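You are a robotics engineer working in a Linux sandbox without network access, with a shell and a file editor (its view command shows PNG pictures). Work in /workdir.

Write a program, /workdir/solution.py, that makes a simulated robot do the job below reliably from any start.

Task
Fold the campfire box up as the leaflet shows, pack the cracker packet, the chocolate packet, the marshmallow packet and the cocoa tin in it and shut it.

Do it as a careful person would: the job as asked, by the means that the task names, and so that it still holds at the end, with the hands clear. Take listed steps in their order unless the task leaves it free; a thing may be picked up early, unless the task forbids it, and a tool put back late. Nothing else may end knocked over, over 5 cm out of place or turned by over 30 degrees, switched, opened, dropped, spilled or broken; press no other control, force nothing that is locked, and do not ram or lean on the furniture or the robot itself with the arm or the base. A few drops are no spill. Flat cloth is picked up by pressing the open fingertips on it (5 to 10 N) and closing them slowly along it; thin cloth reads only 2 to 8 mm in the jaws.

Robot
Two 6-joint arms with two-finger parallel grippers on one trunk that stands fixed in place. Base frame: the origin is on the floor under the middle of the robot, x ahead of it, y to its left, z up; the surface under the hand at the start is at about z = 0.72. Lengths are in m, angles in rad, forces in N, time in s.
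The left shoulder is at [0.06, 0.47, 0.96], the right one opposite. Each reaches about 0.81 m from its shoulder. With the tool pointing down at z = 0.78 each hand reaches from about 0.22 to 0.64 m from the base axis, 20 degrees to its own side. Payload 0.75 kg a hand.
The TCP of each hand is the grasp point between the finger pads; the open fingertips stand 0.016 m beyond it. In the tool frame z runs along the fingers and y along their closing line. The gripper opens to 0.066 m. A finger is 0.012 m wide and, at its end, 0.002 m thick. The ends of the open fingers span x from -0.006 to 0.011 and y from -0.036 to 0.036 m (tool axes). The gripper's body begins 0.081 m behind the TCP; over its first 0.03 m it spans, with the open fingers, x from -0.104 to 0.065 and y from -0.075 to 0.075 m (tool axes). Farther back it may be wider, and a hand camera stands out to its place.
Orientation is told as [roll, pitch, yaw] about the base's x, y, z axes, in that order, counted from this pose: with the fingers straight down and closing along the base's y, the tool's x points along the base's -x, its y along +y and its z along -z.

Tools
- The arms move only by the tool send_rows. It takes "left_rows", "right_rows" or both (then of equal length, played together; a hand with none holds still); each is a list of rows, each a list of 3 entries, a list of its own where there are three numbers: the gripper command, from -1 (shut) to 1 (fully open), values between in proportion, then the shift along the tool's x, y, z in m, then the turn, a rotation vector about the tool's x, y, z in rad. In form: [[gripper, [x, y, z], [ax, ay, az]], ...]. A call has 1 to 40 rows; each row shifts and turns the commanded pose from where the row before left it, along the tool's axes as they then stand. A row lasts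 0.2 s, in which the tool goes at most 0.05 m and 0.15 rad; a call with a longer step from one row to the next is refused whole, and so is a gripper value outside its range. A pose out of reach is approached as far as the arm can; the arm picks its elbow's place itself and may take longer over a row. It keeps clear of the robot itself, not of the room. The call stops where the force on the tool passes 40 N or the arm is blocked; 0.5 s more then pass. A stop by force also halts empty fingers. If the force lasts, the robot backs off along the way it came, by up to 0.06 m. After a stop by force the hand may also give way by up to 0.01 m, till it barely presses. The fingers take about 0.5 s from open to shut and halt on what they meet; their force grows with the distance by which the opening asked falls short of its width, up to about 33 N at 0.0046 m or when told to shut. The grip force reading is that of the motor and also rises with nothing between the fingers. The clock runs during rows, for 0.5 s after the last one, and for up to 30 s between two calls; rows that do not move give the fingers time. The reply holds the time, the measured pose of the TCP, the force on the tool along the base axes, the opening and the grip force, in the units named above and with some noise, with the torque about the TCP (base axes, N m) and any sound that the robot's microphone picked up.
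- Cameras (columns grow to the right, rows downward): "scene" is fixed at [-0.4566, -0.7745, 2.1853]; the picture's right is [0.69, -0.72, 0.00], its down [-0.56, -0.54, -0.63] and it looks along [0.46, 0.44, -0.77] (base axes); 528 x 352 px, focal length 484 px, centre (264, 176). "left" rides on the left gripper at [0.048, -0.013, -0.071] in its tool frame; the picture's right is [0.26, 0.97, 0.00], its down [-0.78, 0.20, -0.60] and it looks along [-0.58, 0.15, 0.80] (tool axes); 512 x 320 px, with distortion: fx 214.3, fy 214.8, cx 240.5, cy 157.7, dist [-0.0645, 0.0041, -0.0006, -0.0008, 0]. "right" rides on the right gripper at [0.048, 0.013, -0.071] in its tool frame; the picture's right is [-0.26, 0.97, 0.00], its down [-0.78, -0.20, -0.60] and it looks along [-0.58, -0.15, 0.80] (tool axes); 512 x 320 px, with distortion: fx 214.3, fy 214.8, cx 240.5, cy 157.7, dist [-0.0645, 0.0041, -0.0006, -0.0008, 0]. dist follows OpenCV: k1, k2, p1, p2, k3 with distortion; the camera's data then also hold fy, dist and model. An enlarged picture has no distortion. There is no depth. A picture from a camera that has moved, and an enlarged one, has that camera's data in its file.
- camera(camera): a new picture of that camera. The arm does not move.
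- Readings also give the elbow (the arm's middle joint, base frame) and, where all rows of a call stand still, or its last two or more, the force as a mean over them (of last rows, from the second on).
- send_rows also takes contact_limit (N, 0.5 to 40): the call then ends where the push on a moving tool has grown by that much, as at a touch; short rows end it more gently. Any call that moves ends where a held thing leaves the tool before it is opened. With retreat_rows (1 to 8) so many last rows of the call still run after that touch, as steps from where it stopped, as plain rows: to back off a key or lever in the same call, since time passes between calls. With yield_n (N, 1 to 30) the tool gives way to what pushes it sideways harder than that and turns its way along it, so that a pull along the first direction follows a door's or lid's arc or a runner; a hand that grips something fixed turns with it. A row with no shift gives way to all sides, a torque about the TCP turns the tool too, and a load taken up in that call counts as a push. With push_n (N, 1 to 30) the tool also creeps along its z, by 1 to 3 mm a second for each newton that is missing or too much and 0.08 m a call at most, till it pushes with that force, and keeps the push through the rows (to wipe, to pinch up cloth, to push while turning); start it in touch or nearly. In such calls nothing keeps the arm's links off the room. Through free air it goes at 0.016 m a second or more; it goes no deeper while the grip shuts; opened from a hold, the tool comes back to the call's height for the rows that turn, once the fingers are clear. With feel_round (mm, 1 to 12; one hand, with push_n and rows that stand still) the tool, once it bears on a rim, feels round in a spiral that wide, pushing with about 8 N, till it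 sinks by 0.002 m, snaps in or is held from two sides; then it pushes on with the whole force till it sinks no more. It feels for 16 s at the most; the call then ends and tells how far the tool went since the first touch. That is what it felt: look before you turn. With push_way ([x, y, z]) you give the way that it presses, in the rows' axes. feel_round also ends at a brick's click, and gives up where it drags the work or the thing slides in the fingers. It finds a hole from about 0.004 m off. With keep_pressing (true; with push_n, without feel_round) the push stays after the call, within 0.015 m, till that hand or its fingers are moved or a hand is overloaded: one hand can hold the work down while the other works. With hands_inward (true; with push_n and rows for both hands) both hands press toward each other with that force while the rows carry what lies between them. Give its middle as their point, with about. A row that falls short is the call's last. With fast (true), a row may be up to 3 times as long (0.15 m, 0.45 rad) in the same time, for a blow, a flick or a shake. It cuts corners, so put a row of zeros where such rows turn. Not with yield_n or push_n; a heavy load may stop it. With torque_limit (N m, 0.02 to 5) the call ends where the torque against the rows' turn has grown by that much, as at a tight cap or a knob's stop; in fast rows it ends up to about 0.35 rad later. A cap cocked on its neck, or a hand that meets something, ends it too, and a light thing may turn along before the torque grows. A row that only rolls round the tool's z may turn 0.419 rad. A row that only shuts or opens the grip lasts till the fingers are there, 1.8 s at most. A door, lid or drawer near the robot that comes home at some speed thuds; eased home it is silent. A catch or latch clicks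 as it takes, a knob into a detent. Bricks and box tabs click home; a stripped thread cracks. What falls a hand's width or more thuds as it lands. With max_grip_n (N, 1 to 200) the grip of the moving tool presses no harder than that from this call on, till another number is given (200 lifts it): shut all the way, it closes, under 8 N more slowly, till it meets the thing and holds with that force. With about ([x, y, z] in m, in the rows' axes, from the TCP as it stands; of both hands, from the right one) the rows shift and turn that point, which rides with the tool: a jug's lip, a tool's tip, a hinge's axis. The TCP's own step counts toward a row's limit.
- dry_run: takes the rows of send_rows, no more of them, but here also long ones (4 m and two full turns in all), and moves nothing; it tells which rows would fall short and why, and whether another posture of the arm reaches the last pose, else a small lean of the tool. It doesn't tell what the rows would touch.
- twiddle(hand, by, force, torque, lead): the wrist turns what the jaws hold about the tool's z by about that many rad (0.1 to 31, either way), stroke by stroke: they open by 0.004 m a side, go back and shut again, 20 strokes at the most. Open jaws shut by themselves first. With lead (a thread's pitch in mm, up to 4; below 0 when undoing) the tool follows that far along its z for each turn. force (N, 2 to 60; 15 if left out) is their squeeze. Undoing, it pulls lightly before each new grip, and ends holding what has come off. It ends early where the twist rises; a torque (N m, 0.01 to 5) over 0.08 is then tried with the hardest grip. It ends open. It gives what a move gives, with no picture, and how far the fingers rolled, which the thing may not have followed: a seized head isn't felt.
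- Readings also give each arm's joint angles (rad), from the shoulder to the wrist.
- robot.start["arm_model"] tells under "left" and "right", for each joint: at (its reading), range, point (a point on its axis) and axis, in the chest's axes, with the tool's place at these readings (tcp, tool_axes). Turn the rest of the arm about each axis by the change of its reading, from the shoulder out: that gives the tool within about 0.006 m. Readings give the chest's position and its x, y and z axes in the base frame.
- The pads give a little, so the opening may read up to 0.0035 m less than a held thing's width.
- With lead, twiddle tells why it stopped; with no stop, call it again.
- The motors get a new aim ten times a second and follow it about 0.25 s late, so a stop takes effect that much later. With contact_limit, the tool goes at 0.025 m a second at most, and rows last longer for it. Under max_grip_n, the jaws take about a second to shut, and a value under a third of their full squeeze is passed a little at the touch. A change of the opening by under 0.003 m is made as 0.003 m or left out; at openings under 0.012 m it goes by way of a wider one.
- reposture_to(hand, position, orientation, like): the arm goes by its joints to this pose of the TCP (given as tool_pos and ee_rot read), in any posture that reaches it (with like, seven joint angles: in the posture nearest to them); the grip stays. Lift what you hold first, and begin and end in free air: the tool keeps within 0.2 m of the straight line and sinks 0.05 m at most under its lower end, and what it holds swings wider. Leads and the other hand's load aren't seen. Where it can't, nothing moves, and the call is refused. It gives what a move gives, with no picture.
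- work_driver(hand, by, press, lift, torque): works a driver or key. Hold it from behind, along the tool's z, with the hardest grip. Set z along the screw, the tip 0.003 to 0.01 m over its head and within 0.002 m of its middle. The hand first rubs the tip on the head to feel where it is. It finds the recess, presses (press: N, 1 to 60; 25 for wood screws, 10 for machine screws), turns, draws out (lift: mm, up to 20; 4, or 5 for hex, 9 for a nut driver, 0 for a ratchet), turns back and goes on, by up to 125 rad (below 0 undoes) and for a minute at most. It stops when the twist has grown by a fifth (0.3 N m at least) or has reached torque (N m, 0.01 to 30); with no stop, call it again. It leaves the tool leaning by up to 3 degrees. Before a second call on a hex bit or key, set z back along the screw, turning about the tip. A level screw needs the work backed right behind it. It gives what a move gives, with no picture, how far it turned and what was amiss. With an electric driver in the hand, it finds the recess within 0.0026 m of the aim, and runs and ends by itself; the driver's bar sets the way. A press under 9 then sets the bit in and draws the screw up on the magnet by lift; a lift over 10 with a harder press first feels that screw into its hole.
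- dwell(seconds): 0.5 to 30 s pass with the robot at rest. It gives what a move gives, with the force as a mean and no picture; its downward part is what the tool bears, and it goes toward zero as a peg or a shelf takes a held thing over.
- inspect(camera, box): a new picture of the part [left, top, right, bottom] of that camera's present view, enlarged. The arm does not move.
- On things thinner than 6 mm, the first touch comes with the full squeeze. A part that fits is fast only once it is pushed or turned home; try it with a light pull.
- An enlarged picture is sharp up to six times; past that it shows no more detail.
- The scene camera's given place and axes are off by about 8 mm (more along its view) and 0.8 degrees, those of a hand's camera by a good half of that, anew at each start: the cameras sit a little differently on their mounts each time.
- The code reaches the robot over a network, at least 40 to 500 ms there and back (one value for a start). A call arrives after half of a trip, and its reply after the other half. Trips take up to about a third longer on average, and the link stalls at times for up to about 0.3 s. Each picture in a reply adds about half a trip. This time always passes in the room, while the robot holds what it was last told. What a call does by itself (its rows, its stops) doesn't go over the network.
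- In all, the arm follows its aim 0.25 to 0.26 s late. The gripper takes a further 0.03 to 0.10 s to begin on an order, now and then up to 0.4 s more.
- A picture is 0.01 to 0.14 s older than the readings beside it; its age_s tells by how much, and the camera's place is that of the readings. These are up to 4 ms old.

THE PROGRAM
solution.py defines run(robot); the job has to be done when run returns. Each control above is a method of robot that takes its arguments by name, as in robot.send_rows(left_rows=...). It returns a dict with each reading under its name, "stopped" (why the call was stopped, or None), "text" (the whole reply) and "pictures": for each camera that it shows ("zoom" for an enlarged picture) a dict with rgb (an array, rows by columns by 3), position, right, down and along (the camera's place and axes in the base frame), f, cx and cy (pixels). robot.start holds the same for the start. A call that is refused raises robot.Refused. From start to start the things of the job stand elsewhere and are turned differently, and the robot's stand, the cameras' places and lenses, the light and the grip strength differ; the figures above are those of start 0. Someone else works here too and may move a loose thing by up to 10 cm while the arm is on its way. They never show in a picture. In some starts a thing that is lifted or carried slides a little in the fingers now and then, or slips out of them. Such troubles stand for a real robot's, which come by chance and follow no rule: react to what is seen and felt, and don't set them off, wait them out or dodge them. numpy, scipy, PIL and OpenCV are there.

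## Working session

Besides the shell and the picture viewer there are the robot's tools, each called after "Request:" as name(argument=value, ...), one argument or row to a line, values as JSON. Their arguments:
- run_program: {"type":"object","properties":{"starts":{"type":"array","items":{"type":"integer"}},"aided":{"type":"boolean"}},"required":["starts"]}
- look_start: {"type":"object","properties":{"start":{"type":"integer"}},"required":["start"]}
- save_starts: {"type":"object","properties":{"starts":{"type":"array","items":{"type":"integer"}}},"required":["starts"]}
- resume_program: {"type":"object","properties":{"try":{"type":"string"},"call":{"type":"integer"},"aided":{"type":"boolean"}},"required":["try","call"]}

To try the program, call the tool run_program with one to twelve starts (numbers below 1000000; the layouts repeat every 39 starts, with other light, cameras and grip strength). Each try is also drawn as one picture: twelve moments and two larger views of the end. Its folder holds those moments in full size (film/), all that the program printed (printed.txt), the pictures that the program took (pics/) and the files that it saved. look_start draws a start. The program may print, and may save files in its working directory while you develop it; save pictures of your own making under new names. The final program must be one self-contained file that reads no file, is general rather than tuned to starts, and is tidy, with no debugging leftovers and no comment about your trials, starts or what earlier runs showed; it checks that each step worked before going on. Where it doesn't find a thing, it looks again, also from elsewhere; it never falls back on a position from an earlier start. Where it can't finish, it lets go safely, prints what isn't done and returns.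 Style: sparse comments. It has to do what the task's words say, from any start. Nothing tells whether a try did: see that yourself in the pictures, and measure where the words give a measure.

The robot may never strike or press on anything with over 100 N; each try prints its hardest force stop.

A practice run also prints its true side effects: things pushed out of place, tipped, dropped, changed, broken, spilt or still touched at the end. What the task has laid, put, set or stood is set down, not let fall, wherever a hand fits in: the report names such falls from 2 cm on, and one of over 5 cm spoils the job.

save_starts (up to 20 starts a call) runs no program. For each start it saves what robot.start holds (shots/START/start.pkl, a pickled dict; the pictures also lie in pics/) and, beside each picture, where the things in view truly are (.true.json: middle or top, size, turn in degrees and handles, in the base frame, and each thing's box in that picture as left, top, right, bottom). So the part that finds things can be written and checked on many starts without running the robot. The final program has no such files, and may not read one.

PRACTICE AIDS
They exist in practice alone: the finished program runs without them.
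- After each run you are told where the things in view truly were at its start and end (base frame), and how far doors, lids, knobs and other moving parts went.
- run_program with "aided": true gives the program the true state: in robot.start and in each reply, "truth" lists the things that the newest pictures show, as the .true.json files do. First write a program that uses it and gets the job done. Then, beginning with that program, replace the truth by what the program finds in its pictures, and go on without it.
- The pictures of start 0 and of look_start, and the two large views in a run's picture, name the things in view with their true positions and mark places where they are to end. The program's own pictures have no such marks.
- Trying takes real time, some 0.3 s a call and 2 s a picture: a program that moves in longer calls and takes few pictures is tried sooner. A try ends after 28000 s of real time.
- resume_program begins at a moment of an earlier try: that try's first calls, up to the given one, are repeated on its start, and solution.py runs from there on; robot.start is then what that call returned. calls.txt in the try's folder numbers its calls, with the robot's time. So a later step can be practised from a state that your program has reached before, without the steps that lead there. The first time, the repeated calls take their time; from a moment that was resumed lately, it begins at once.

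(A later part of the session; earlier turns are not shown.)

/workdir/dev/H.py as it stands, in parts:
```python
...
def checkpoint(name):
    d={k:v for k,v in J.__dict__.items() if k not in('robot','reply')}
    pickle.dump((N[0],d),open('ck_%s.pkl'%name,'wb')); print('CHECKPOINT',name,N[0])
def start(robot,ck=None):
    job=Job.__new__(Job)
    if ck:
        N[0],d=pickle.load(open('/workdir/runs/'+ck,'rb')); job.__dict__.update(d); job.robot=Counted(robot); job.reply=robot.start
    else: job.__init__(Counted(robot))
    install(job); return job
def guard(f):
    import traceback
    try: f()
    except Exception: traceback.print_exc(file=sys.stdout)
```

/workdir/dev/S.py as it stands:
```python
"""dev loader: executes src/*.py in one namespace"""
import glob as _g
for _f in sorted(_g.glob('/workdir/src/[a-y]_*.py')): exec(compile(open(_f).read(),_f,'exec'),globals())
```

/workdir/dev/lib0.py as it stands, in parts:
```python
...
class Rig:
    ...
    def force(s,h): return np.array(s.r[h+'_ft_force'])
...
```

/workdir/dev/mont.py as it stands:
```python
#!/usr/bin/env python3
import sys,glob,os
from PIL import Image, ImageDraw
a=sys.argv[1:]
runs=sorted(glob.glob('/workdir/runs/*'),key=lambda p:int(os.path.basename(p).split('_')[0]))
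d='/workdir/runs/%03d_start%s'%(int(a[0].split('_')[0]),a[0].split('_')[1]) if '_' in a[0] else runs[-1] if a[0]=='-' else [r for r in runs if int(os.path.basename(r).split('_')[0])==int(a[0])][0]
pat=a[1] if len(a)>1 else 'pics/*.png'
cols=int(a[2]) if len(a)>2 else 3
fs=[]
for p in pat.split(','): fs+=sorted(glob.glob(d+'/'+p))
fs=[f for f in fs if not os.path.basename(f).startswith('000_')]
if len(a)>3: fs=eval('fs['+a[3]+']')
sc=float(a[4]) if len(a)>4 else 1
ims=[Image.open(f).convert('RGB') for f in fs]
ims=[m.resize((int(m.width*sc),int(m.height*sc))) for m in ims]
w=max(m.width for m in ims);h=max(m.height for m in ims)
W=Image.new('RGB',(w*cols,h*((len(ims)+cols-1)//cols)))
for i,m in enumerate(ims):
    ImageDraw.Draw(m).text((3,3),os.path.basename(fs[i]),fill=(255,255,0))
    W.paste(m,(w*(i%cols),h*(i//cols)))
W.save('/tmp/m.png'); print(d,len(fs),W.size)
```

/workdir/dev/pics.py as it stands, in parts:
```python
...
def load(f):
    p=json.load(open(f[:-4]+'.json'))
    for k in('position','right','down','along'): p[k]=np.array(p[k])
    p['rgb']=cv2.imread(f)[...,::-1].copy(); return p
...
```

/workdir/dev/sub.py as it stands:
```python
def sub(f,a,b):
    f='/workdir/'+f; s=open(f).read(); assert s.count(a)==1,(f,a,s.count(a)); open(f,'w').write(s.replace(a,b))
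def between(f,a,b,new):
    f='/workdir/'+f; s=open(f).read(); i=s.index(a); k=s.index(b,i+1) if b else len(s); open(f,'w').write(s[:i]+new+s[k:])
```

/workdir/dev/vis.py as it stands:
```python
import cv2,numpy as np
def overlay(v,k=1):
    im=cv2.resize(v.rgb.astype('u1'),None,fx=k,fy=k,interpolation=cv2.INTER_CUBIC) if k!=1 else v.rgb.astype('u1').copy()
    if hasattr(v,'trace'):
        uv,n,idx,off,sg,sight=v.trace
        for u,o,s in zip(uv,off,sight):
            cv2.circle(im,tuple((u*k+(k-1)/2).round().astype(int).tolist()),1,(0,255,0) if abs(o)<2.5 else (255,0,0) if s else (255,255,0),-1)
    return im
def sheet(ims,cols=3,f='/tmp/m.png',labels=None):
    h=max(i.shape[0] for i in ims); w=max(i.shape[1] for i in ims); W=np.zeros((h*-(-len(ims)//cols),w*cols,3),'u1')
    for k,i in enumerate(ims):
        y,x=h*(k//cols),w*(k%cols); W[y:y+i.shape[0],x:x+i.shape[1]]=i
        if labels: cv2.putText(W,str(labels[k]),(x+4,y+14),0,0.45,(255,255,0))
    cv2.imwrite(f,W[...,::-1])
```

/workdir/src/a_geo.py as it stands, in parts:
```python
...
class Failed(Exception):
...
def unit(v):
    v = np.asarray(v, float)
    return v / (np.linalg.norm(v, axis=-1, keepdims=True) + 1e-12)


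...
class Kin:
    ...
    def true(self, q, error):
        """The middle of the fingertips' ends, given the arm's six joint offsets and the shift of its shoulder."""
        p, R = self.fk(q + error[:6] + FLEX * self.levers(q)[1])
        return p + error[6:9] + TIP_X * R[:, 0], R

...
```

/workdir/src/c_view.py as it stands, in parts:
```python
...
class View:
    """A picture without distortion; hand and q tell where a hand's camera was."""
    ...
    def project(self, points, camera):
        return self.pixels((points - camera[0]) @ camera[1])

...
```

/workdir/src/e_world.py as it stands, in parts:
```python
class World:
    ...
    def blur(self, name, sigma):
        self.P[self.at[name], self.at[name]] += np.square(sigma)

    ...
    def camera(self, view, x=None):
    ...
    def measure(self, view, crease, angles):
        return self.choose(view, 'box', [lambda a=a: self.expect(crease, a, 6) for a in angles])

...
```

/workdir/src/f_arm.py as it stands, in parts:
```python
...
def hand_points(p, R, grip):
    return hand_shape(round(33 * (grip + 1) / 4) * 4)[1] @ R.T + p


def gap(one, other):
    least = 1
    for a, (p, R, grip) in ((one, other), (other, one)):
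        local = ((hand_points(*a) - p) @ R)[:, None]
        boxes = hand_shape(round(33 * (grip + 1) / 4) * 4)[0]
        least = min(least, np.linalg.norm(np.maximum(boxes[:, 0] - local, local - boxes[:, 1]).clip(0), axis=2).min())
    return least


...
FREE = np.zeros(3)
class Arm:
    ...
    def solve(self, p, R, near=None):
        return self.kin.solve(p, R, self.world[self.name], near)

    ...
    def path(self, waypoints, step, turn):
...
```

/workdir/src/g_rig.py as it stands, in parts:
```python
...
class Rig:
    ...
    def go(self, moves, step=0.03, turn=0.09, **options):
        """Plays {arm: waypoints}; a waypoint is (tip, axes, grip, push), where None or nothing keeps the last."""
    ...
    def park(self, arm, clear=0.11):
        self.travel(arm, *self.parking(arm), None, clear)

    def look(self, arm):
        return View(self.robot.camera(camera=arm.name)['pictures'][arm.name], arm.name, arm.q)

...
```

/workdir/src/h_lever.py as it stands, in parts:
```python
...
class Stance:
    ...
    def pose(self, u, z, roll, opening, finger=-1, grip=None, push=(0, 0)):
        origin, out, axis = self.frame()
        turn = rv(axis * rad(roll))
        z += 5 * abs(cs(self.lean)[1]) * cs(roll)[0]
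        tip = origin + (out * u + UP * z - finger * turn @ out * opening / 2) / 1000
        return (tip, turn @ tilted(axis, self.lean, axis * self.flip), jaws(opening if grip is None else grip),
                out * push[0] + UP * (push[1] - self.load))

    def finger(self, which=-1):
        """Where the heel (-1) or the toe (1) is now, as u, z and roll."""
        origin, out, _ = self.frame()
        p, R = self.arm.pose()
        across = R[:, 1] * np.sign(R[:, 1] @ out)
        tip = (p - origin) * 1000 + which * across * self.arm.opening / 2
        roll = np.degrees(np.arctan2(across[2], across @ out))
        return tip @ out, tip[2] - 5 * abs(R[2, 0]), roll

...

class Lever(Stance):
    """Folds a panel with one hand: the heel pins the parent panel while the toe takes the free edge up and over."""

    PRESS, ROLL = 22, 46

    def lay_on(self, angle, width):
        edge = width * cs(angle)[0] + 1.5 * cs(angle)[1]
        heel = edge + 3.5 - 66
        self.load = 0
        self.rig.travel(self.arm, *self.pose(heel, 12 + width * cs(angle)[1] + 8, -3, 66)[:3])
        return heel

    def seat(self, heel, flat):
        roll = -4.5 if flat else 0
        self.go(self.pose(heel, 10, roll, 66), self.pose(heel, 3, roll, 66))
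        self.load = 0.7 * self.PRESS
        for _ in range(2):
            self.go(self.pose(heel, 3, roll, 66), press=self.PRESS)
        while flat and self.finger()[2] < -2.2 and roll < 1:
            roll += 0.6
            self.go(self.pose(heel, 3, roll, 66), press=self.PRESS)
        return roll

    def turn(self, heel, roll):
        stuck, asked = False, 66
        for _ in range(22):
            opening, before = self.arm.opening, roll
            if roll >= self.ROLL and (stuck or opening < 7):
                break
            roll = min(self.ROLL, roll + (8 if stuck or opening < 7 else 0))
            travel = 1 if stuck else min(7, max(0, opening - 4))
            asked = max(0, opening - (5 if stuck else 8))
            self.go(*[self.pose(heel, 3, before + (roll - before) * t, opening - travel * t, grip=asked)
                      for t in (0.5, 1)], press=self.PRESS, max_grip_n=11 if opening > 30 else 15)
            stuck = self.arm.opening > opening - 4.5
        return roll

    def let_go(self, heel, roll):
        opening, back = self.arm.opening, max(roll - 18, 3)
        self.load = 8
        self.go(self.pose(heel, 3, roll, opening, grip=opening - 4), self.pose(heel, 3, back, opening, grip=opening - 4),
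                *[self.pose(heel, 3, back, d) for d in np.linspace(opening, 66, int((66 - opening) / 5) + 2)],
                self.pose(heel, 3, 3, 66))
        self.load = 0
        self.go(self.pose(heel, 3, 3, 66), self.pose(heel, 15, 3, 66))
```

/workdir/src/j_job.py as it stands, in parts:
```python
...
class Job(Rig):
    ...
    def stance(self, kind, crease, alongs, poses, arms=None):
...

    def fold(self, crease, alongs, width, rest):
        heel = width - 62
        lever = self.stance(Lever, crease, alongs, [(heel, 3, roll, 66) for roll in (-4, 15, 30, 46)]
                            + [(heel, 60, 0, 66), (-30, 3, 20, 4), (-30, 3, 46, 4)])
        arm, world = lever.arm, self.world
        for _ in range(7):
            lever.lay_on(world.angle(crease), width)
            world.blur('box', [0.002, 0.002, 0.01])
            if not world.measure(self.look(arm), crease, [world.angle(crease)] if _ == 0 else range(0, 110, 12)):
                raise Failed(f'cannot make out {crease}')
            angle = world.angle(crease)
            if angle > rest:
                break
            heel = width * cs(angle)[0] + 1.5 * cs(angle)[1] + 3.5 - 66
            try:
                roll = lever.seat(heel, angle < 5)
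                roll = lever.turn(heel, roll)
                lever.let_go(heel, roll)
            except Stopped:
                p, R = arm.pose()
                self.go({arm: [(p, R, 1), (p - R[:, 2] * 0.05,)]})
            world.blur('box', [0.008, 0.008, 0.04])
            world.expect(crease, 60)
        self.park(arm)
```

```bash
cd /workdir; dev/o
```

```text
#1 4 travel:park l[300 580 211] e[-0.5 0.4 0.6] F[5 4 2] o66  b[410 -9 -7]  
#2 8 travel:park r[70 -200 231] e[0.5 0.3 0.7] F[0 5 2] o66  b[410 -9 -7]  
  VIEW 3 scene ok n257 0.98  |  b[-7 -12 -0]
  VIEW 4 scene ok n263 0.99  |  b[-7 -12 -0]
#5 14 travel:calibrate l[-6 137 148] e[-1.9 -2.1 -2.0] F[-8 5 -0] o66  b[-7 -12 -0]  
  VIEW 6 left ok n95 1.00  |  b[-2 -5 -1]
#7 19 travel:calibrate l[-2 139 106] e[-2.2 -0.5 -3.7] F[-5 4 1] o66  b[-2 -5 -1]  
  VIEW 8 left ok n98 0.98  |  b[-2 -2 -1]
#9 27 travel:calibrate l[-1 140 107] e[-1.2 0.3 -2.7] F[8 -5 -3] o66  b[-2 -2 -1]  
  VIEW 10 left ok n150 0.99  |  b[-4 -2 -1]
#11 32 travel:calibrate l[-2 140 76] e[-2.1 0.1 -3.7] F[-8 6 0] o66  b[-4 -2 -1]  
  VIEW 12 left ok n85 0.99  |  b[-4 -3 -1]
#13 35 travel:calibrate l[-1 140 87] e[-1.0 -0.3 -3.0] F[8 -7 -4] o66  b[-4 -3 -1]  
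  VIEW 14 left ok n67 1.00  |  b[-4 -3 -1]
#15 40 travel:park l[-181 570 210] e[-1.6 0.7 -0.5] F[6 3 -0] o66  b[-4 -3 -1]  
#16 45 travel:calibrate r[0 -1 146] e[0.4 -0.9 -3.8] F[-7 -10 -1] o66  b[-4 -3 -1]  
  VIEW 17 right ok n140 1.00  |  b[2 1 -0]
#18 50 travel:calibrate r[-0 -1 106] e[-0.5 -1.2 -3.8] F[-7 -14 -0] o66  b[2 1 -0]  
  VIEW 19 right ok n140 1.00  |  b[2 1 -0]
#20 58 travel:calibrate r[-0 -1 106] e[-0.2 -1.4 -4.0] F[6 11 -3] o66  b[2 1 -0]  
  VIEW 21 right ok n94 1.00  |  b[3 1 -0]
#22 63 travel:calibrate r[-1 -1 77] e[-0.8 -1.4 -3.2] F[-8 -14 1] o66  b[3 1 -0]  
  VIEW 23 right ok n116 1.00  |  b[3 1 -0]
#24 67 travel:calibrate r[-1 -1 87] e[-0.6 -1.0 -2.8] F[5 9 -4] o66  b[3 1 -0]  
  VIEW 25 right ok n124 1.00  |  b[3 1 -0]
#26 71 travel:park r[-313 -229 232] e[-1.2 0.6 1.7] F[0 6 0] o66  b[3 1 -0]  
  VIEW 27 scene ok n262 0.99  |  b[3 1 -0]
{'left': [-5.0, -3.0, 2.0, 11.0, -5.0, 55.0, -3.0, 1.0, 1.0, 3.0, -5.0, 0.0], 'right': [-18.0, -1.0, -3.0, 45.0, 65.0, -3.0, 6.0, 0.0, 1.0, -3.0, 5.0, -0.0]} [3.7 3.  6.2]
CHECKPOINT survey 27
#28 76 travel:job r[-0 -63 20] e[-0.0 -3.1 -2.9] F[0 1 3] o66  b[3 1 -0]  
#29 78 job r[1 -62 5] e[0.6 -2.3 2.1] F[2 5 21] o66  b[5 3 1]  
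#30 80 job r[-5 -93 5] e[-9.8 6.3 2.2] F[3 9 6] o66  b[1 -25 -0]  
#31 82 job r[-6 -97 5] e[-11.1 3.0 2.3] F[-5 -0 15] o65  b[1 -25 -0]  
#32 83 job r[-4 -134 5] e[-8.4 6.2 2.0] F[3 10 7] o66  b[6 -57 -1]  
#33 85 job r[5 -140 6] e[0.1 -0.2 2.8] F[-1 -1 -1] o66  b[7 -58 -1]  
#34 89 travel:park r[-313 -228 231] e[-0.9 1.5 0.6] F[-0 6 0] o66  b[7 -58 -1]  
  VIEW 35 scene ok n263 0.99  |  b[3 0 -0]
[ 0.40347893 -0.06794558  6.14525611]
CHECKPOINT drag 35
#36 97 travel:lay_on l A[-23.7 16.5 -3.1] B[42.2 12.9] o66.0 S0 F[2 1 2] T-0.15  b[3 0 -0]  
  VIEW 37 left ok n47 1.00  |  b[3 -0 -0]
#38 99 seat l A[-20.8 6.4 -4.6] B[43.9 1.2] o65.0 S0 F[-15 -7 10] T0.42  b[3 -0 -0]  
#39 100 seat l A[-19.6 5.8 -4.2] B[44.8 1.0] o64.6 S0 F[3 2 22] T0.50  b[3 -0 -0]  
#40 101 seat l A[-19.6 5.8 -4.2] B[44.8 1.0] o64.6 S0 F[3 1 23] T0.52  b[3 -0 -0]  
#41 102 seat l A[-20.6 5.2 -3.7] B[44.6 1.0] o65.3 S0 F[3 2 11] T0.33  b[3 -0 -0]  
#42 103 seat l A[-20.8 4.4 -3.0] B[44.6 1.0] o65.5 S0 F[-0 1 13] T0.57  b[3 -0 -0]  
#43 104 seat l A[-20.9 3.8 -2.4] B[44.7 1.0] o65.7 S0 F[12 5 15] T-0.81  b[3 -0 -0]  
#44 105 seat l A[-20.9 3.8 -2.0] B[44.6 1.5] o65.5 S0 F[13 5 17] T-0.91  b[3 -0 -0]  
#45 106 turn l A[-21.2 4.0 -1.4] B[41.1 2.5] o62.4 S9 F[15 7 17] T-0.84 rlw=1 b[3 -0 -0]  
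#46 108 turn l A[-22.3 4.2 5.9] B[39.1 10.5] o61.8 S9 F[15 6 16] T-1.01 rlw=12 b[3 -0 1]  
#47 109 turn l A[-23.6 4.3 13.2] B[35.5 18.2] o60.7 S12 F[15 7 18] T-0.97 rlw=23 b[3 -0 1]  
#48 111 turn l A[-24.5 4.4 21.1] B[30.6 25.7] o59.1 S9 F[15 5 17] T-0.80 rlw=35 b[3 1 1]  
#49 113 turn l A[-23.5 4.4 28.7] B[22.7 29.7] o52.8 S0 F[7 4 21] T-0.75 rlw=16 b[3 1 1]  
#50 114 turn l A[-23.7 4.7 29.1] B[13.9 25.5] o43.0 S0 F[7 4 21] T-0.58 rlw=16 b[3 1 1]  
#51 115 turn l A[-23.4 4.6 29.2] B[5.2 20.6] o32.7 S0 F[7 3 19] T-0.47 rlw=16 b[3 1 1]  
#52 116 turn l A[-23.1 4.6 29.2] B[-3.1 15.8] o22.9 S0 F[9 5 19] T-0.40 rlw=16 b[3 1 1]  
#53 117 turn l A[-22.4 4.4 29.4] B[-11.4 10.6] o12.6 S0 F[6 4 21] T-0.36 rlw=16 b[3 1 1]  
#54 119 turn l A[-22.3 4.6 29.6] B[-20.1 5.8] o2.5 S0 F[7 4 20] T-0.17 rlw=16 b[3 1 1]  
#54 119 turn l A[-22.3 4.6 29.6] B[-20.1 5.8] o2.5 S0 F[7 4 20] T-0.17 rlw=16 b[3 1 1] ERR a pose is out of the left arm's reach 
Traceback (most recent call last):
  File "/workdir/dev/H.py", line 70, in guard
    try: f()
         ~^^
  File "solution.py", line 4, in <lambda>
    j=start(robot); guard(lambda:job(j))
                                 ~~~^^^
  File "solution.py", line 13, in job
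    j.fold(('wing',1),[235,260,210],42,86)
    ~~~~~~^^^^^^^^^^^^^^^^^^^^^^^^^^^^^^^^
  File "/workdir/src/j_job.py", line 68, in fold
    roll = lever.turn(heel, roll)
  File "/workdir/src/h_lever.py", line 86, in turn
    self.go(*[self.pose(heel, 3, before + (roll - before) * t, opening - travel * t, grip=asked)
    ~~~~~~~^^^^^^^^^^^^^^^^^^^^^^^^^^^^^^^^^^^^^^^^^^^^^^^^^^^^^^^^^^^^^^^^^^^^^^^^^^^^^^^^^^^^^
  File "/workdir/src/h_lever.py", line 49, in go
    self.rig.go({self.arm: points}, step, 0.06, **options)
    ~~~~~~~~~~~^^^^^^^^^^^^^^^^^^^^^^^^^^^^^^^^^^^^^^^^^^^
  File "/workdir/dev/H.py", line 40, in _go
    if err: raise err
            ^^^^^^^^^
  File "/workdir/dev/H.py", line 28, in _go
    try: go0(self,moves,*a,**k)
         ~~~^^^^^^^^^^^^^^^^^^^
  File "/workdir/src/g_rig.py", line 34, in go
    self.vet(paths)
    ~~~~~~~~^^^^^^^
  File "/workdir/src/g_rig.py", line 27, in vet
    raise Failed(f'a pose is out of the {hand} arm\'s reach')
S.Failed: a pose is out of the left arm's reach
```

```bash
cd /workdir
head -5 runs/042_start2/calls.txt; sed -n 34,38p runs/042_start2/calls.txt | cut -c1-100; python3 - <<'E'
import json,glob,numpy as np
for s in range(39):
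    T={}
    for f in glob.glob(f'/workdir/shots/{s}/pics/*.true.json'):
        tr=json.load(open(f)); tr=tr if isinstance(tr,list) else tr[list(tr)[-1]]
        T.update({t['name']:t for t in tr})
    if s==0: print(list(T))
    l=T.get('leaflet'); 
    if l: print(s,{k:v for k,v in l.items() if k not in('name','box')})
import pickle
E
grep -rl leaflet runs/*/pics/*.json runs/*/*.json 2>/dev/null | head -3; python3 dev/mont.py 42 'pics/*zoom.png' 3 '0:3' 0.6
```

```text
1 3.8 s send_rows
2 7.7 s send_rows
3 7.8 s inspect
4 9.0 s inspect
5 13.8 s send_rows
34 89.0 s send_rows
35 89.1 s inspect
36 96.9 s send_rows
37 97.1 s camera
38 98.9 s send_rows
['campfire box', 'cracker packet', 'campfire box inside', 'chocolate packet', 'marshmallow packet', 'cocoa tin', 'campfire box front wall', 'campfire box wall top', 'campfire box inner wall', 'campfire box right front ear', 'campfire box left back ear', 'campfire box back wall', 'campfire box right side', 'campfire box left side', 'campfire box left lid wing', 'campfire box left front ear']
/workdir/runs/042_start2 3 (948, 211)
```

View /tmp/m.png

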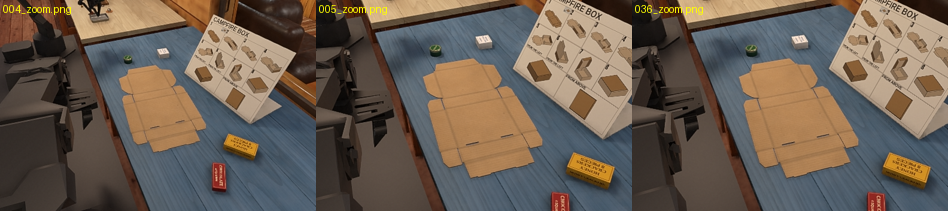

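```bash
cd /workdir; python3 - <<'E'
import cv2
a=cv2.imread('runs/042_start2/pics/004_zoom.png'); cv2.imwrite('/tmp/m.png',cv2.resize(a[0:240,290:528],None,fx=4,fy=4,interpolation=cv2.INTER_CUBIC))
E
cat runs/042_start2/pics/004_zoom.json | tr -d ' \n' | cut -c1-600
```

```text
{"position":[0.1242,-0.6911,1.4036],"right":[0.9105,-0.4136,0.0],"down":[-0.2572,-0.5661,-0.7832],"along":[0.3239,0.7131,-0.6218],"f":418.9,"cx":279.0,"cy":156.6,"age_s":0.05}
```

View /tmp/m.png

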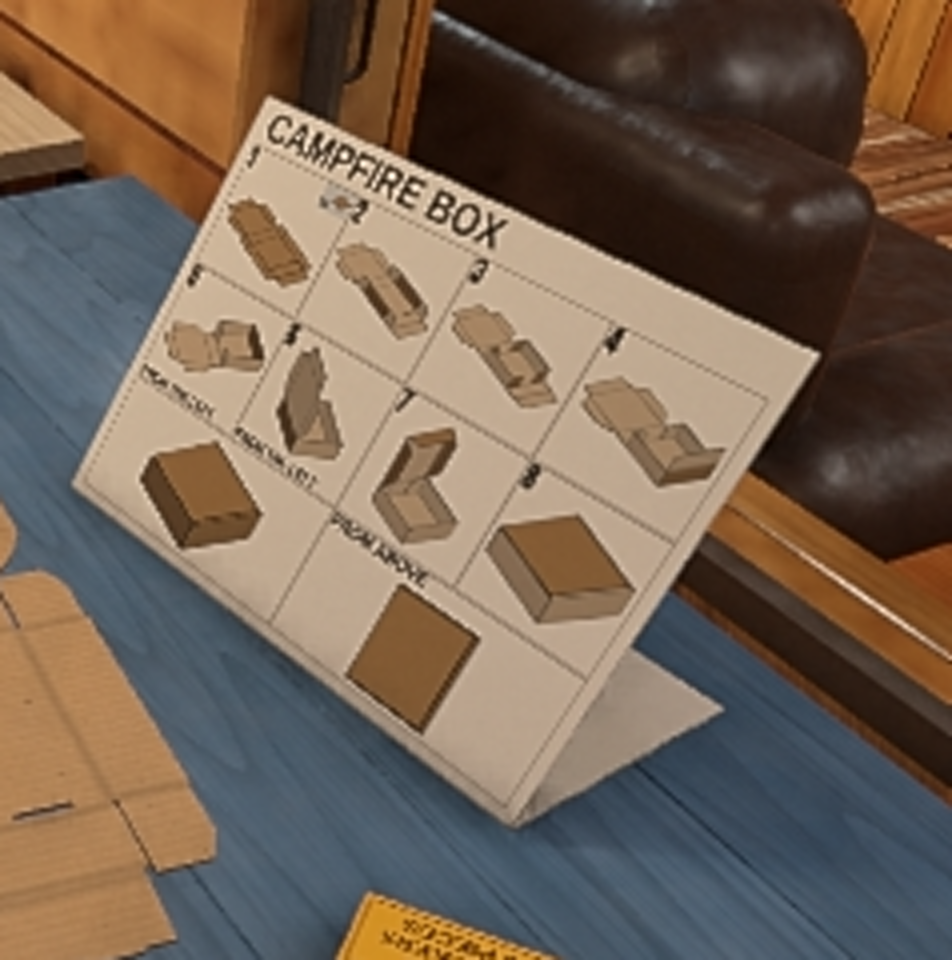

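```bash
cd /workdir; python3 - <<'E'
import sys; sys.path.insert(0,'/workdir/dev')
from S import *
import pickle,pics
n,d=pickle.load(open('runs/042_start2/ck_drag.pkl','rb')); w=d['world']; v=View(pics.load('runs/042_start2/pics/004_zoom.png')); cam=w.camera(v)
px=(np.array([(72,484),(513,828),(820,354),(268,96),(724,709)])+.5)/4-.5+[290,0]
def pts(z):
    x,y,a,W,H,D,F=z; B=rz(a); return np.array([x,y,TABLE])+np.array([[0,W/2,0],[0,-W/2,0],[D,-W/2,H],[D,W/2,H],[F,-W/2,0]])@B.T
s=least_squares(lambda z:(v.project(pts(z),cam)-px).ravel(),[.65,0,0,.4,.26,.1,.1]); print(s.x.round(3),np.degrees(s.x[2]),np.abs(s.fun).max())
E
```

```text
[ 0.658 -0.004  0.157  0.426  0.264  0.15   0.192] 8.988557377222552 0.23360335731678106
```

```bash
cd /workdir
python3 - <<'E'
import sys; sys.path.insert(0,'/workdir/dev')
from sub import *
sub('src/f_arm.py','''        least = 1
        for p, R, grip, *_ in poses:
            q, points = self.solve(p, R) + [0, 0.04, 0, 0, 0, 0], hand_points(p, R, grip)
            platform = np.maximum(points[:, 0] - 0.183, points[:, 2] - 0.85).min()
            least = min(least, (q - LOW).min(), (HIGH - q).min(), q[4] - 0.25, 10 * platform)
''','''        least, q = 1, None
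        for p, R, grip, *_ in poses:
            q, points = self.solve(p, R, q), hand_points(p, R, grip)
            platform = np.maximum(points[:, 0] - 0.183, points[:, 2] - 0.85).min()
            least = min(least, (q - LOW).min(), (HIGH - q).min(), HIGH[1] - 0.04 - q[1], q[4] - 0.25, 10 * platform)
''')
sub('src/g_rig.py','''raise Failed(f'a pose is out of the {hand} arm\\'s reach')''','''raise Failed(f'out of the {hand} arm\\'s reach: {q.round(2)}')''')
between('src/h_lever.py','class Lever',None,'''class Lever(Stance):
    """Folds a panel with one hand: the heel pins the parent panel while the toe takes the free edge up and over."""

    PRESS, ROLL = 22, 46

    def seat(self, heel, flat):
        self.roll = -4 if flat else 0
        self.go(self.pose(heel, 9, self.roll, 66))
        self.heel = 2 * heel - self.finger()[0]
        self.go(self.pose(self.heel, 3, self.roll, 66))
        self.load = 0.7 * self.PRESS
        for _ in range(6):
            self.go(self.pose(self.heel, 3, self.roll, 66), press=self.PRESS)
            short = -2.3 - self.finger()[2]
            if abs(self.arm.force[2] - self.PRESS) < 4 and (short < 0.2 or not flat):
                break
            self.roll += np.clip(short, 0, 0.8) * flat

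    def turn(self, flat):
        """Closes where the edge slides up the pad and rolls where it sticks. False if the toe came off."""
        stuck = False
        for _ in range(22):
            opening, before = self.arm.opening, self.roll
            if before >= self.ROLL and (stuck or opening < 7):
                break
            self.roll = min(self.ROLL, before + 8 * (stuck or opening < 7))
            travel, asked = (1, opening - 6) if stuck else (min(7, max(0, opening - 4)), opening - 8)
            self.go(*[self.pose(self.heel, 3, before + (self.roll - before) * t, opening - travel * t, grip=asked)
                      for t in (0.5, 1)], press=self.PRESS, max_grip_n=12 if opening > 30 else 15)
            stuck = self.arm.opening > opening - 4.5
            if flat and not stuck and before > 0 or flat and opening < 45:
                return False
        return True

    def let_go(self):
        opening, back = self.arm.opening, max(self.roll - 18, 3)
        self.load = 8
        self.go(*[self.pose(self.heel, 3, roll, opening, grip=opening - 4) for roll in (self.roll, back)],
                *[self.pose(self.heel, 3, back, d) for d in np.linspace(opening, 66, int((66 - opening) / 5) + 2)],
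                self.pose(self.heel, 3, 3, 66))
        self.load = 0
        self.go(self.pose(self.heel, 3, 3, 66), self.pose(self.heel, 15, 3, 66))
''')
sub('src/h_lever.py',"z += 5 * abs(","z += 1 + 5 * abs(")
sub('src/h_lever.py',"tip[2] - 5 * abs(R[2, 0])","tip[2] - 1 - 5 * abs(R[2, 0])")
between('src/j_job.py','    def fold(',None,'''    def withdraw(self, arm, grip=None, by=0.05):
        p, R = arm.pose()
        self.go({arm: [(p, R, grip, FREE), (p + unit(UP - R[:, 2]) * by,)]}, 0.015)

    def fold(self, crease, alongs, width, rest):
        heel = lambda angle: width * cs(angle)[0] + 1.5 * cs(angle)[1] + 3.5 - 66
        lever = self.stance(Lever, crease, alongs, [(heel(0), 60, 0, 66)] + [(heel(0), 3, roll, 66) for roll in (-4, 15, 30, 46)]
                            + [(heel(45), 3, roll, 4) for roll in (46, 30, 15, 0)])
        arm, world, angles = lever.arm, self.world, [self.world.angle(crease)]
        for _ in range(7):
            lever.load = 0
            self.travel(arm, *lever.pose(heel(0), 30 if angles[-1] < 5 else 65, -3, 66)[:3], clear=0.06)
            world.blur('box', [0.002, 0.002, 0.01])
            if not world.measure(self.look(arm), crease, angles):
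                raise Failed(f'cannot make out {crease}')
            angle = world.angle(crease)
            if angle > rest:
                break
            try:
                lever.go(lever.pose(heel(angle), 30 if angle < 5 else 55, 0, 66), step=0.02)
                lever.seat(heel(angle), angle < 5)
                if lever.turn(angle < 5):
                    lever.let_go()
                else:
                    self.withdraw(arm, by=0.03)
            except Stopped:
                self.withdraw(arm, 1)
            world.blur('box', [0.008, 0.008, 0.04])
            angles = range(max(0, int(angle) - 12), 110, 12)
        self.park(arm)
''')
E
cat > solution.py <<'E'
import sys,os; sys.path.insert(0,'/workdir/dev')
from H import *
def run(robot):
    j=start(robot,'042_start2/ck_drag.pkl'); guard(lambda:job(j))
def job(j):
    j.fold(('side',-1),[0,30,-30,55,-55],50.2,72); checkpoint('s1')
    j.fold(('side',1),[0,30,-30,55,-55],50.2,72); checkpoint('s2')
E
```

```text
(no output)
```

Request:
resume_program(
  try="042_start2",
  call=35,
  aided=true,
)

```text
start 2: the program ran to its end; ended at 220 s after 85 calls; force stops 0; side effects: campfire is still touched; campfire left side is still touched; picture: runs/043_start2/film.png
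truly, at the start (base frame, m): campfire box middle [0.41, -0.009, 0.721], turned -7.0 degrees; cracker packet middle [0.58, -0.298, 0.734], turned 128.0 degrees; campfire box inside top [0.411, -0.008, 0.723], turned -7.0 degrees; chocolate packet middle [0.45, -0.364, 0.729], turned -122.0 degrees; marshmallow packet middle [0.596, 0.399, 0.734], turned -98.0 degrees; cocoa tin middle [0.402, 0.413, 0.734], turned 51.0 degrees; campfire box lid flap middle [0.448, 0.309, 0.721], turned to 0.0 degrees (shut 90.0, open 0.0); campfire box lid middle [0.436, 0.207, 0.721], turned to 0.0 degrees (shut 90.0, open 0.0); campfire box left lid wing middle [0.331, 0.223, 0.721], turned to 0.0 degrees (shut 90.0, open 0.0); campfire box left front ear middle [0.282, -0.107, 0.721], turned to -0.0 degrees (shut 90.0, open 0.0); campfire box right lid wing middle [0.542, 0.198, 0.721], turned to 0.0 degrees (shut 90.0, open 0.0); campfire box wall top middle [0.394, -0.149, 0.721], turned to -0.0 degrees (shut 90.0, open 0.0); campfire box front wall middle [0.398, -0.12, 0.721], turned to -0.0 degrees (shut 90.0, open 0.0); campfire box inner wall middle [0.391, -0.176, 0.721], turned to -0.0 degrees (shut 90.0, open 0.0); campfire box back wall middle [0.423, 0.102, 0.721], turned to -0.0 degrees (shut 90.0, open 0.0); campfire box left side middle [0.295, 0.004, 0.721], turned to 0.0 degrees (shut 90.0, open 0.0)
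truly, at the end (base frame, m): campfire box middle [0.456, -0.05, 0.721], turned -6.0 degrees; cracker packet middle [0.58, -0.298, 0.734], turned 128.0 degrees; campfire box inside top [0.456, -0.048, 0.723], turned -6.0 degrees; chocolate packet middle [0.45, -0.364, 0.729], turned -122.0 degrees; marshmallow packet middle [0.596, 0.399, 0.734], turned -98.0 degrees; cocoa tin middle [0.402, 0.413, 0.734], turned 51.0 degrees; campfire box left side middle [0.385, -0.042, 0.737], turned to 141.0 degrees (shut 90.0, open 0.0); campfire box left front ear middle [0.369, -0.153, 0.743], turned to -13.3 degrees (shut 90.0, open 0.0); campfire box front wall middle [0.445, -0.161, 0.722], turned to 0.0 degrees (shut 90.0, open 0.0); campfire box wall top middle [0.442, -0.189, 0.722], turned to 0.0 degrees (shut 90.0, open 0.0); campfire box inner wall middle [0.44, -0.217, 0.722], turned to 0.0 degrees (shut 90.0, open 0.0); campfire box left back ear middle [0.392, 0.068, 0.742], turned to -13.3 degrees (shut 90.0, open 0.0); campfire box back wall middle [0.467, 0.062, 0.721], turned to 0.0 degrees (shut 90.0, open 0.0); campfire box right side middle [0.572, -0.061, 0.722], turned to 0.2 degrees (shut 90.0, open 0.0); campfire box right front ear middle [0.561, -0.173, 0.722], turned to 0.0 degrees (shut 90.0, open 0.0); campfire box right back ear middle [0.583, 0.05, 0.722], turned to 0.1 degrees (shut 90.0, open 0.0)
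truly, parts that move: campfire box lid flap turns from 90 (shut) to 0 (open) degrees: 0 at the start, 0 to 0 on the way, 0 at the end; campfire box lid turns from 90 (shut) to 0 (open) degrees: 0 at the start, 0 to 0 on the way, 0 at the end; campfire box left lid wing turns from 90 (shut) to 0 (open) degrees: 0 at the start, 0 to 0 on the way, 0 at the end; campfire box left front ear turns from 90 (shut) to 0 (open) degrees: -0 at the start, -13.3 to -0 on the way, -13.3 at the end; campfire box right lid wing turns from 90 (shut) to 0 (open) degrees: 0 at the start, 0 to 0 on the way, 0 at the end; campfire box wall top turns from 90 (shut) to 0 (open) degrees: -0 at the start, -0 to -0 on the way, 0 at the end; campfire box front wall turns from 90 (shut) to 0 (open) degrees: -0 at the start, -0 to 0.1 on the way, 0 at the end; campfire box inner wall turns from 90 (shut) to 0 (open) degrees: -0 at the start, -0 to -0 on the way, 0 at the end
```

```bash
cd /workdir; dev/o
```

```text
#36 94 travel:fold r[-114 -59 27] e[-1.8 -4.1 -2.2] F[0 -3 3] o66  b[3 0 -0]  
  VIEW 37 right ok n95 0.99  |  b[4 -1 -0]
#38 95 fold r[-114 -58 29] e[-1.3 -2.6 -2.4] F[-3 -6 2] o66  b[4 -1 -0]  
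#39 96 seat r A[-11.2 7.1 -3.6] B[54.6 3.0] o66.0 S0 F[-1 2 3] T0.13  b[4 -1 -0]  
#40 97 seat r A[-10.8 5.1 -3.7] B[55.1 0.9] o66.0 S0 F[4 -11 15] T0.44  b[4 -1 -0]  
#41 99 seat r A[-10.5 5.2 -3.7] B[55.3 0.9] o66.0 S0 F[0 0 29] T1.26  b[4 -1 -0]  
#42 100 seat r A[-10.6 4.3 -3.0] B[55.3 0.9] o66.0 S0 F[4 -7 18] T0.52  b[4 -1 -0]  
#43 101 seat r A[-10.5 3.5 -2.3] B[55.2 0.9] o65.8 S0 F[4 -8 20] T-0.79  b[4 -1 -0]  
#44 102 turn r A[-9.9 3.5 -2.1] B[50.2 1.3] o60.1 S5 F[4 -6 22] T-0.72  b[4 -1 -0]  
#45 103 turn r A[-9.9 3.5 -2.1] B[49.9 1.4] o59.8 S12 F[6 -9 21] T-0.73  b[4 -1 -0]  
#46 104 turn r A[-10.0 3.6 5.7] B[49.2 9.5] o59.5 S11 F[6 -10 22] T-0.91 ls=10 b[4 -1 -0]  
#47 106 turn r A[-10.1 3.6 13.3] B[47.2 17.2] o58.9 S12 F[6 -8 21] T-0.93 ls=19 b[4 -1 -0]  
#48 108 turn r A[-8.6 4.0 21.5] B[40.5 23.3] o52.8 S0 F[4 -6 20] T-0.38 ls=8 b[4 -1 -0]  
#49 110 withdraw r[-103 -59 41] e[-1.6 -2.4 -3.3] F[-0 -0 -4] o54 ls=8 b[4 -1 -0]  
#50 112 travel:fold r[-113 -56 62] e[-1.1 -0.6 -2.7] F[3 7 -4] o66 ls=8 b[4 -1 -0]  
  VIEW 51 right ok n146 0.99 ls=6 | ls=8 b[4 -1 0]
#52 115 fold r[-114 -57 54] e[-1.4 -2.2 -2.0] F[-3 -7 3] o66 ls=8 b[4 -1 0]  
#53 117 seat r A[-10.4 6.2 0.1] B[55.6 6.4] o66.0 S0 F[1 -2 3] T0.09 ls=8 b[4 -1 0]  
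#54 118 seat r A[-11.5 3.7 -0.0] B[54.2 3.7] o65.7 S0 F[4 -7 10] T-0.29 ls=8 b[5 -0 0]  
#55 120 seat r A[-11.4 3.6 0.0] B[54.3 3.6] o65.7 S0 F[3 -4 20] T-0.65 ls=8 b[5 1 0]  
#56 121 turn r A[-10.9 3.8 0.4] B[48.9 4.2] o59.8 S6 F[3 -7 21] T-0.76 ls=8 b[5 1 0]  
#57 122 turn r A[-11.0 3.8 0.3] B[48.5 4.1] o59.5 S12 F[6 -8 24] T-0.68 ls=8 b[5 1 0]  
#58 123 turn r A[-11.0 3.7 8.0] B[47.5 11.9] o59.1 S10 F[5 -8 22] T-0.87 ls=18 b[5 1 0]  
#59 125 turn r A[-10.9 3.8 15.7] B[45.2 19.6] o58.3 S11 F[6 -8 22] T-0.88 ls=27 b[5 1 0]  
#60 127 turn r A[-9.1 3.8 23.9] B[41.6 26.2] o55.4 S8 F[8 -11 25] T-0.85 ls=36 b[5 1 0]  
#61 129 turn r A[-6.8 4.1 32.0] B[37.7 31.9] o52.4 S6 F[8 -10 24] T-0.74 ls=43 b[5 1 0]  
#62 130 turn r A[-1.7 4.4 40.4] B[34.3 35.1] o47.3 S7 F[10 -11 25] T-0.66 ls=48 b[6 1 0]  
#63 131 turn r A[-3.3 4.7 40.4] B[32.0 34.8] o46.4 S10 F[12 -13 27] T-0.65 ls=48 b[9 2 -1]  
#64 132 turn r A[-3.6 4.9 46.4] B[28.4 38.5] o46.4 S10 F[9 -10 21] T-0.61 ls=54 b[9 2 -1]  
#65 138 let_go r A[-13.4 4.0 3.0] B[52.5 7.4] o66.0 S0 F[-4 9 2] T-0.02 ls=25 b[17 4 0]  
#66 140 let_go r A[-12.4 12.5 3.0] B[53.5 15.9] o66.0 S0 F[-3 7 -5] T-0.05 ls=25 b[17 4 0]  
#67 141 travel:fold r[-114 -56 62] e[-2.0 -0.5 -2.2] F[3 9 -3] o66 ls=25 b[17 4 0]  
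  VIEW 68 right ok n136 1.00 ls=23 | ls=25 b[3 -2 -0]
#69 144 fold r[-110 -58 53] e[-0.6 -3.3 -2.5] F[-3 -7 0] o66 ls=25 b[3 -2 -0]  
#70 146 seat r A[-14.8 7.1 0.2] B[51.2 7.3] o66.0 S0 F[1 -1 3] T0.01 ls=25 b[3 -2 -0]  
#71 147 seat r A[-15.4 3.8 0.2] B[50.3 4.0] o65.7 S0 F[5 -9 10] T-0.24 ls=25 b[4 0 -0]  
#72 149 seat r A[-15.4 3.7 0.1] B[50.3 3.8] o65.7 S0 F[1 1 20] T-0.81 ls=25 b[5 1 -0]  
#73 150 turn r A[-14.7 3.8 0.3] B[44.8 4.1] o59.5 S5 F[3 -7 20] T-0.67 ls=25 b[4 0 -0]  
#74 151 turn r A[-14.7 3.6 0.3] B[44.5 3.9] o59.2 S12 F[5 -8 23] T-0.56 ls=25 b[4 0 -0]  
#75 153 turn r A[-13.9 3.8 8.1] B[42.7 11.8] o57.1 S8 F[4 -6 20] T-0.66 ls=36 b[4 0 -0]  
#76 154 turn r A[-11.7 3.9 15.8] B[39.7 18.4] o53.4 S5 F[6 -9 23] T-0.73 ls=46 b[4 0 -0]  
#77 156 turn r A[-10.3 3.9 23.8] B[35.7 24.2] o50.3 S6 F[8 -10 25] T-0.71 ls=55 b[4 0 -0]  
#78 157 turn r A[-7.7 4.1 31.7] B[32.2 28.7] o46.8 S6 F[10 -11 24] T-0.65 ls=63 b[5 1 -0]  
#79 159 turn r A[-3.9 4.5 40.3] B[27.8 31.3] o41.5 S8 F[9 -10 24] T-0.39 ls=67 b[7 2 -0]  
#80 160 turn r A[-5.9 4.5 40.3] B[25.7 31.3] o41.4 S13 F[12 -12 28] T-0.49 ls=67 b[10 3 -0]  
#81 161 turn r A[-6.1 5.0 46.1] B[22.2 34.5] o40.9 S10 F[10 -9 22] T-0.49 ls=73 b[10 3 -0]  
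#82 166 let_go r A[-14.5 3.9 3.4] B[51.2 7.7] o65.8 S0 F[-4 9 2] T0.01 ls=37 b[17 3 -0]  
#83 168 let_go r A[-14.0 12.2 2.9] B[51.7 15.6] o65.8 S0 F[-3 8 -6] T-0.07 ls=37 b[17 3 -0]  
#84 170 travel:fold r[-113 -55 62] e[-1.3 -0.4 -2.3] F[4 9 -5] o66 ls=37 b[17 3 -0]  
  VIEW 85 right ok n132 1.00 ls=36 | ls=37 b[3 -1 -0]
#86 172 fold r[-104 -57 54] e[-0.7 -2.4 -2.1] F[-3 -7 1] o66 ls=37 b[3 -1 -0]  
#87 175 seat r A[-19.5 6.6 0.3] B[46.3 6.9] o65.8 S0 F[1 -3 3] T0.01 ls=37 b[3 -1 -0]  
#88 176 seat r A[-20.2 3.7 0.2] B[45.5 3.9] o65.7 S0 F[4 -8 7] T-0.20 ls=37 b[4 0 -0]  
#89 177 seat r A[-20.2 3.7 0.2] B[45.6 3.9] o65.8 S0 F[-1 2 19] T-0.59 ls=37 b[4 1 -0]  
#90 178 turn r A[-19.5 3.8 0.1] B[39.2 3.8] o58.7 S2 F[3 -5 20] T-0.69 ls=38 b[3 1 -0]  
#91 179 turn r A[-19.3 3.4 0.1] B[33.3 3.4] o52.6 S3 F[3 -5 18] T-0.62 ls=47 b[3 1 -0]  
#92 180 turn r A[-19.3 3.5 0.2] B[26.0 3.6] o45.3 S3 F[4 -6 21] T-0.60 ls=57 b[3 1 -0]  
#93 182 turn r A[-19.3 3.6 0.2] B[19.1 3.7] o38.4 S3 F[3 -1 22] T-0.46 ls=66 b[3 1 -0]  
#94 183 turn r A[-19.1 3.5 0.1] B[12.4 3.6] o31.5 S2 F[3 -6 22] T-0.58 ls=74 b[3 1 -0]  
#95 184 turn r A[-18.8 3.6 0.0] B[4.9 3.6] o23.7 S3 F[4 -5 22] T-0.56 ls=83 b[3 1 -0]  
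#96 185 turn r A[-19.2 3.5 0.6] B[3.3 3.7] o22.5 S12 F[6 -7 24] T-0.49 ls=86 b[3 1 -0]  
#97 187 turn r A[-18.2 3.6 8.0] B[2.2 6.5] o20.6 S10 F[5 -6 22] T-0.55 ls=96 b[3 1 -0]  
#98 188 turn r A[-15.9 3.8 16.1] B[0.9 8.7] o17.5 S6 F[7 -8 24] T-0.51 ls=105 b[3 1 -0]  
#99 190 turn r A[-14.1 3.8 24.1] B[-1.4 9.5] o13.9 S5 F[10 -11 27] T-0.48 ls=115 b[3 1 -0]  
#100 191 turn r A[-12.3 3.8 32.2] B[-3.6 9.3] o10.3 S4 F[11 -12 26] T-0.41 ls=124 b[4 1 -0]  
#101 193 turn r A[-9.5 4.8 40.9] B[-5.7 8.1] o5.0 S2 F[-5 7 4] T0.01 ls=127 b[7 3 1] ERR stopped in row 4 (right hand): the held thing left the tool; the commanded pose is now the measured one ['stopp
#102 195 withdraw r[-64 -52 60] e[2.4 1.3 5.3] F[0 0 -5] o66 ls=71 b[23 13 2]  
#103 196 travel:fold r[-63 -50 91] e[3.8 2.7 6.7] F[9 11 -4] o66 ls=71 b[23 13 2]  
#105 200 travel:fold r[-112 -54 64] e[0.4 1.5 -0.1] F[4 9 -5] o66 ls=71 b[23 13 2]  
  VIEW 106 right ok n129 1.00 ls=67 | ls=71 b[3 -1 -0]
#107 203 fold r[-83 -56 55] e[0.6 -1.3 -0.9] F[-5 -7 2] o66 ls=71 b[3 -1 -0]  
#108 205 seat r A[-41.2 8.2 0.3] B[24.8 8.5] o66.0 S0 F[2 -3 3] T0.04 ls=71 b[3 -1 -0]  
#109 206 seat r A[-42.0 3.8 0.1] B[23.8 4.0] o65.8 S0 F[2 -3 5] T0.03 ls=71 b[4 0 -0]  
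#110 208 seat r A[-42.9 3.6 -0.1] B[23.1 3.5] o66.0 S0 F[-2 5 17] T-0.36 ls=71 b[4 1 -0]  
#111 208 seat r A[-42.9 3.5 -0.2] B[23.1 3.4] o66.0 S0 F[-3 7 18] T-0.38 ls=71 b[4 1 -0]  
#112 209 turn r A[-41.7 3.2 -0.1] B[17.1 3.2] o58.8 S0 F[3 -4 19] T-0.66 ls=71 b[3 0 -0]  
#113 210 turn r A[-40.9 3.5 0.1] B[10.8 3.6] o51.7 S0 F[3 -5 20] T-0.64 ls=77 b[3 0 -0]  
#114 212 turn r A[-40.6 3.7 0.1] B[4.8 3.7] o45.4 S3 F[4 -6 22] T-0.76 ls=84 b[2 -0 -0]  
#115 213 turn r A[-40.5 3.3 0.3] B[3.4 3.6] o43.9 S12 F[6 -6 22] T-0.69 ls=92 b[2 -0 -0]  
#116 215 turn r A[-40.5 3.6 7.9] B[0.9 9.3] o41.8 S10 F[2 -2 22] T-0.19 ls=109 b[2 -0 -0]  
#117 216 turn r A[-40.6 3.7 15.2] B[-4.1 13.7] o37.9 S4 F[6 -7 24] T-0.61 ls=123 b[2 -0 -0]  
#118 218 turn r A[-40.7 3.8 23.1] B[-10.4 16.7] o32.9 S2 F[9 -7 23] T-0.53 lfe=-1 ls=134 b[2 -0 -0]  
#119 219 turn r A[-38.3 4.0 24.1] B[-12.3 15.6] o28.5 S8 F[10 -10 26] T0.00 lbe=-7 lfe=-7 ls=139 b[2 -0 -0]  
#120 220 turn r A[-37.0 3.9 31.4] B[-15.4 17.0] o25.2 S6 F[11 -11 24] T-0.45 lbe=-13 lfe=-13 ls=141 b[2 -0 -0]  
#120 220 turn r A[-37.0 3.9 31.4] B[-15.4 17.0] o25.2 S6 F[11 -11 24] T-0.45 lbe=-13 lfe=-13 ls=141 b[2 -0 -0] ERR out of the right arm's reach: [ 0.68  1.25  0.66  0.42  1.69 -0.85] 
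Traceback (most recent call last):
  File "/workdir/dev/H.py", line 70, in guard
    try: f()
         ~^^
  File "solution.py", line 4, in <lambda>
    j=start(robot,'042_start2/ck_drag.pkl'); guard(lambda:job(j))
                                                          ~~~^^^
  File "solution.py", line 6, in job
    j.fold(('side',-1),[0,30,-30,55,-55],50.2,72); checkpoint('s1')
    ~~~~~~^^^^^^^^^^^^^^^^^^^^^^^^^^^^^^^^^^^^^^^
  File "/workdir/src/j_job.py", line 73, in fold
    if lever.turn(angle < 5):
       ~~~~~~~~~~^^^^^^^^^^^
  File "/workdir/src/h_lever.py", line 81, in turn
    self.go(*[self.pose(self.heel, 3, before + (self.roll - before) * t, opening - travel * t, grip=asked)
    ~~~~~~~^^^^^^^^^^^^^^^^^^^^^^^^^^^^^^^^^^^^^^^^^^^^^^^^^^^^^^^^^^^^^^^^^^^^^^^^^^^^^^^^^^^^^^^^^^^^^^^
  File "/workdir/src/h_lever.py", line 49, in go
    self.rig.go({self.arm: points}, step, 0.06, **options)
    ~~~~~~~~~~~^^^^^^^^^^^^^^^^^^^^^^^^^^^^^^^^^^^^^^^^^^^
  File "/workdir/dev/H.py", line 40, in _go
    if err: raise err
            ^^^^^^^^^
  File "/workdir/dev/H.py", line 28, in _go
    try: go0(self,moves,*a,**k)
         ~~~^^^^^^^^^^^^^^^^^^^
  File "/workdir/src/g_rig.py", line 34, in go
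    self.vet(paths)
    ~~~~~~~~^^^^^^^
  File "/workdir/src/g_rig.py", line 27, in vet
    raise Failed(f'out of the {hand} arm\'s reach: {q.round(2)}')
S.Failed: out of the right arm's reach: [ 0.68  1.25  0.66  0.42  1.69 -0.85]
```

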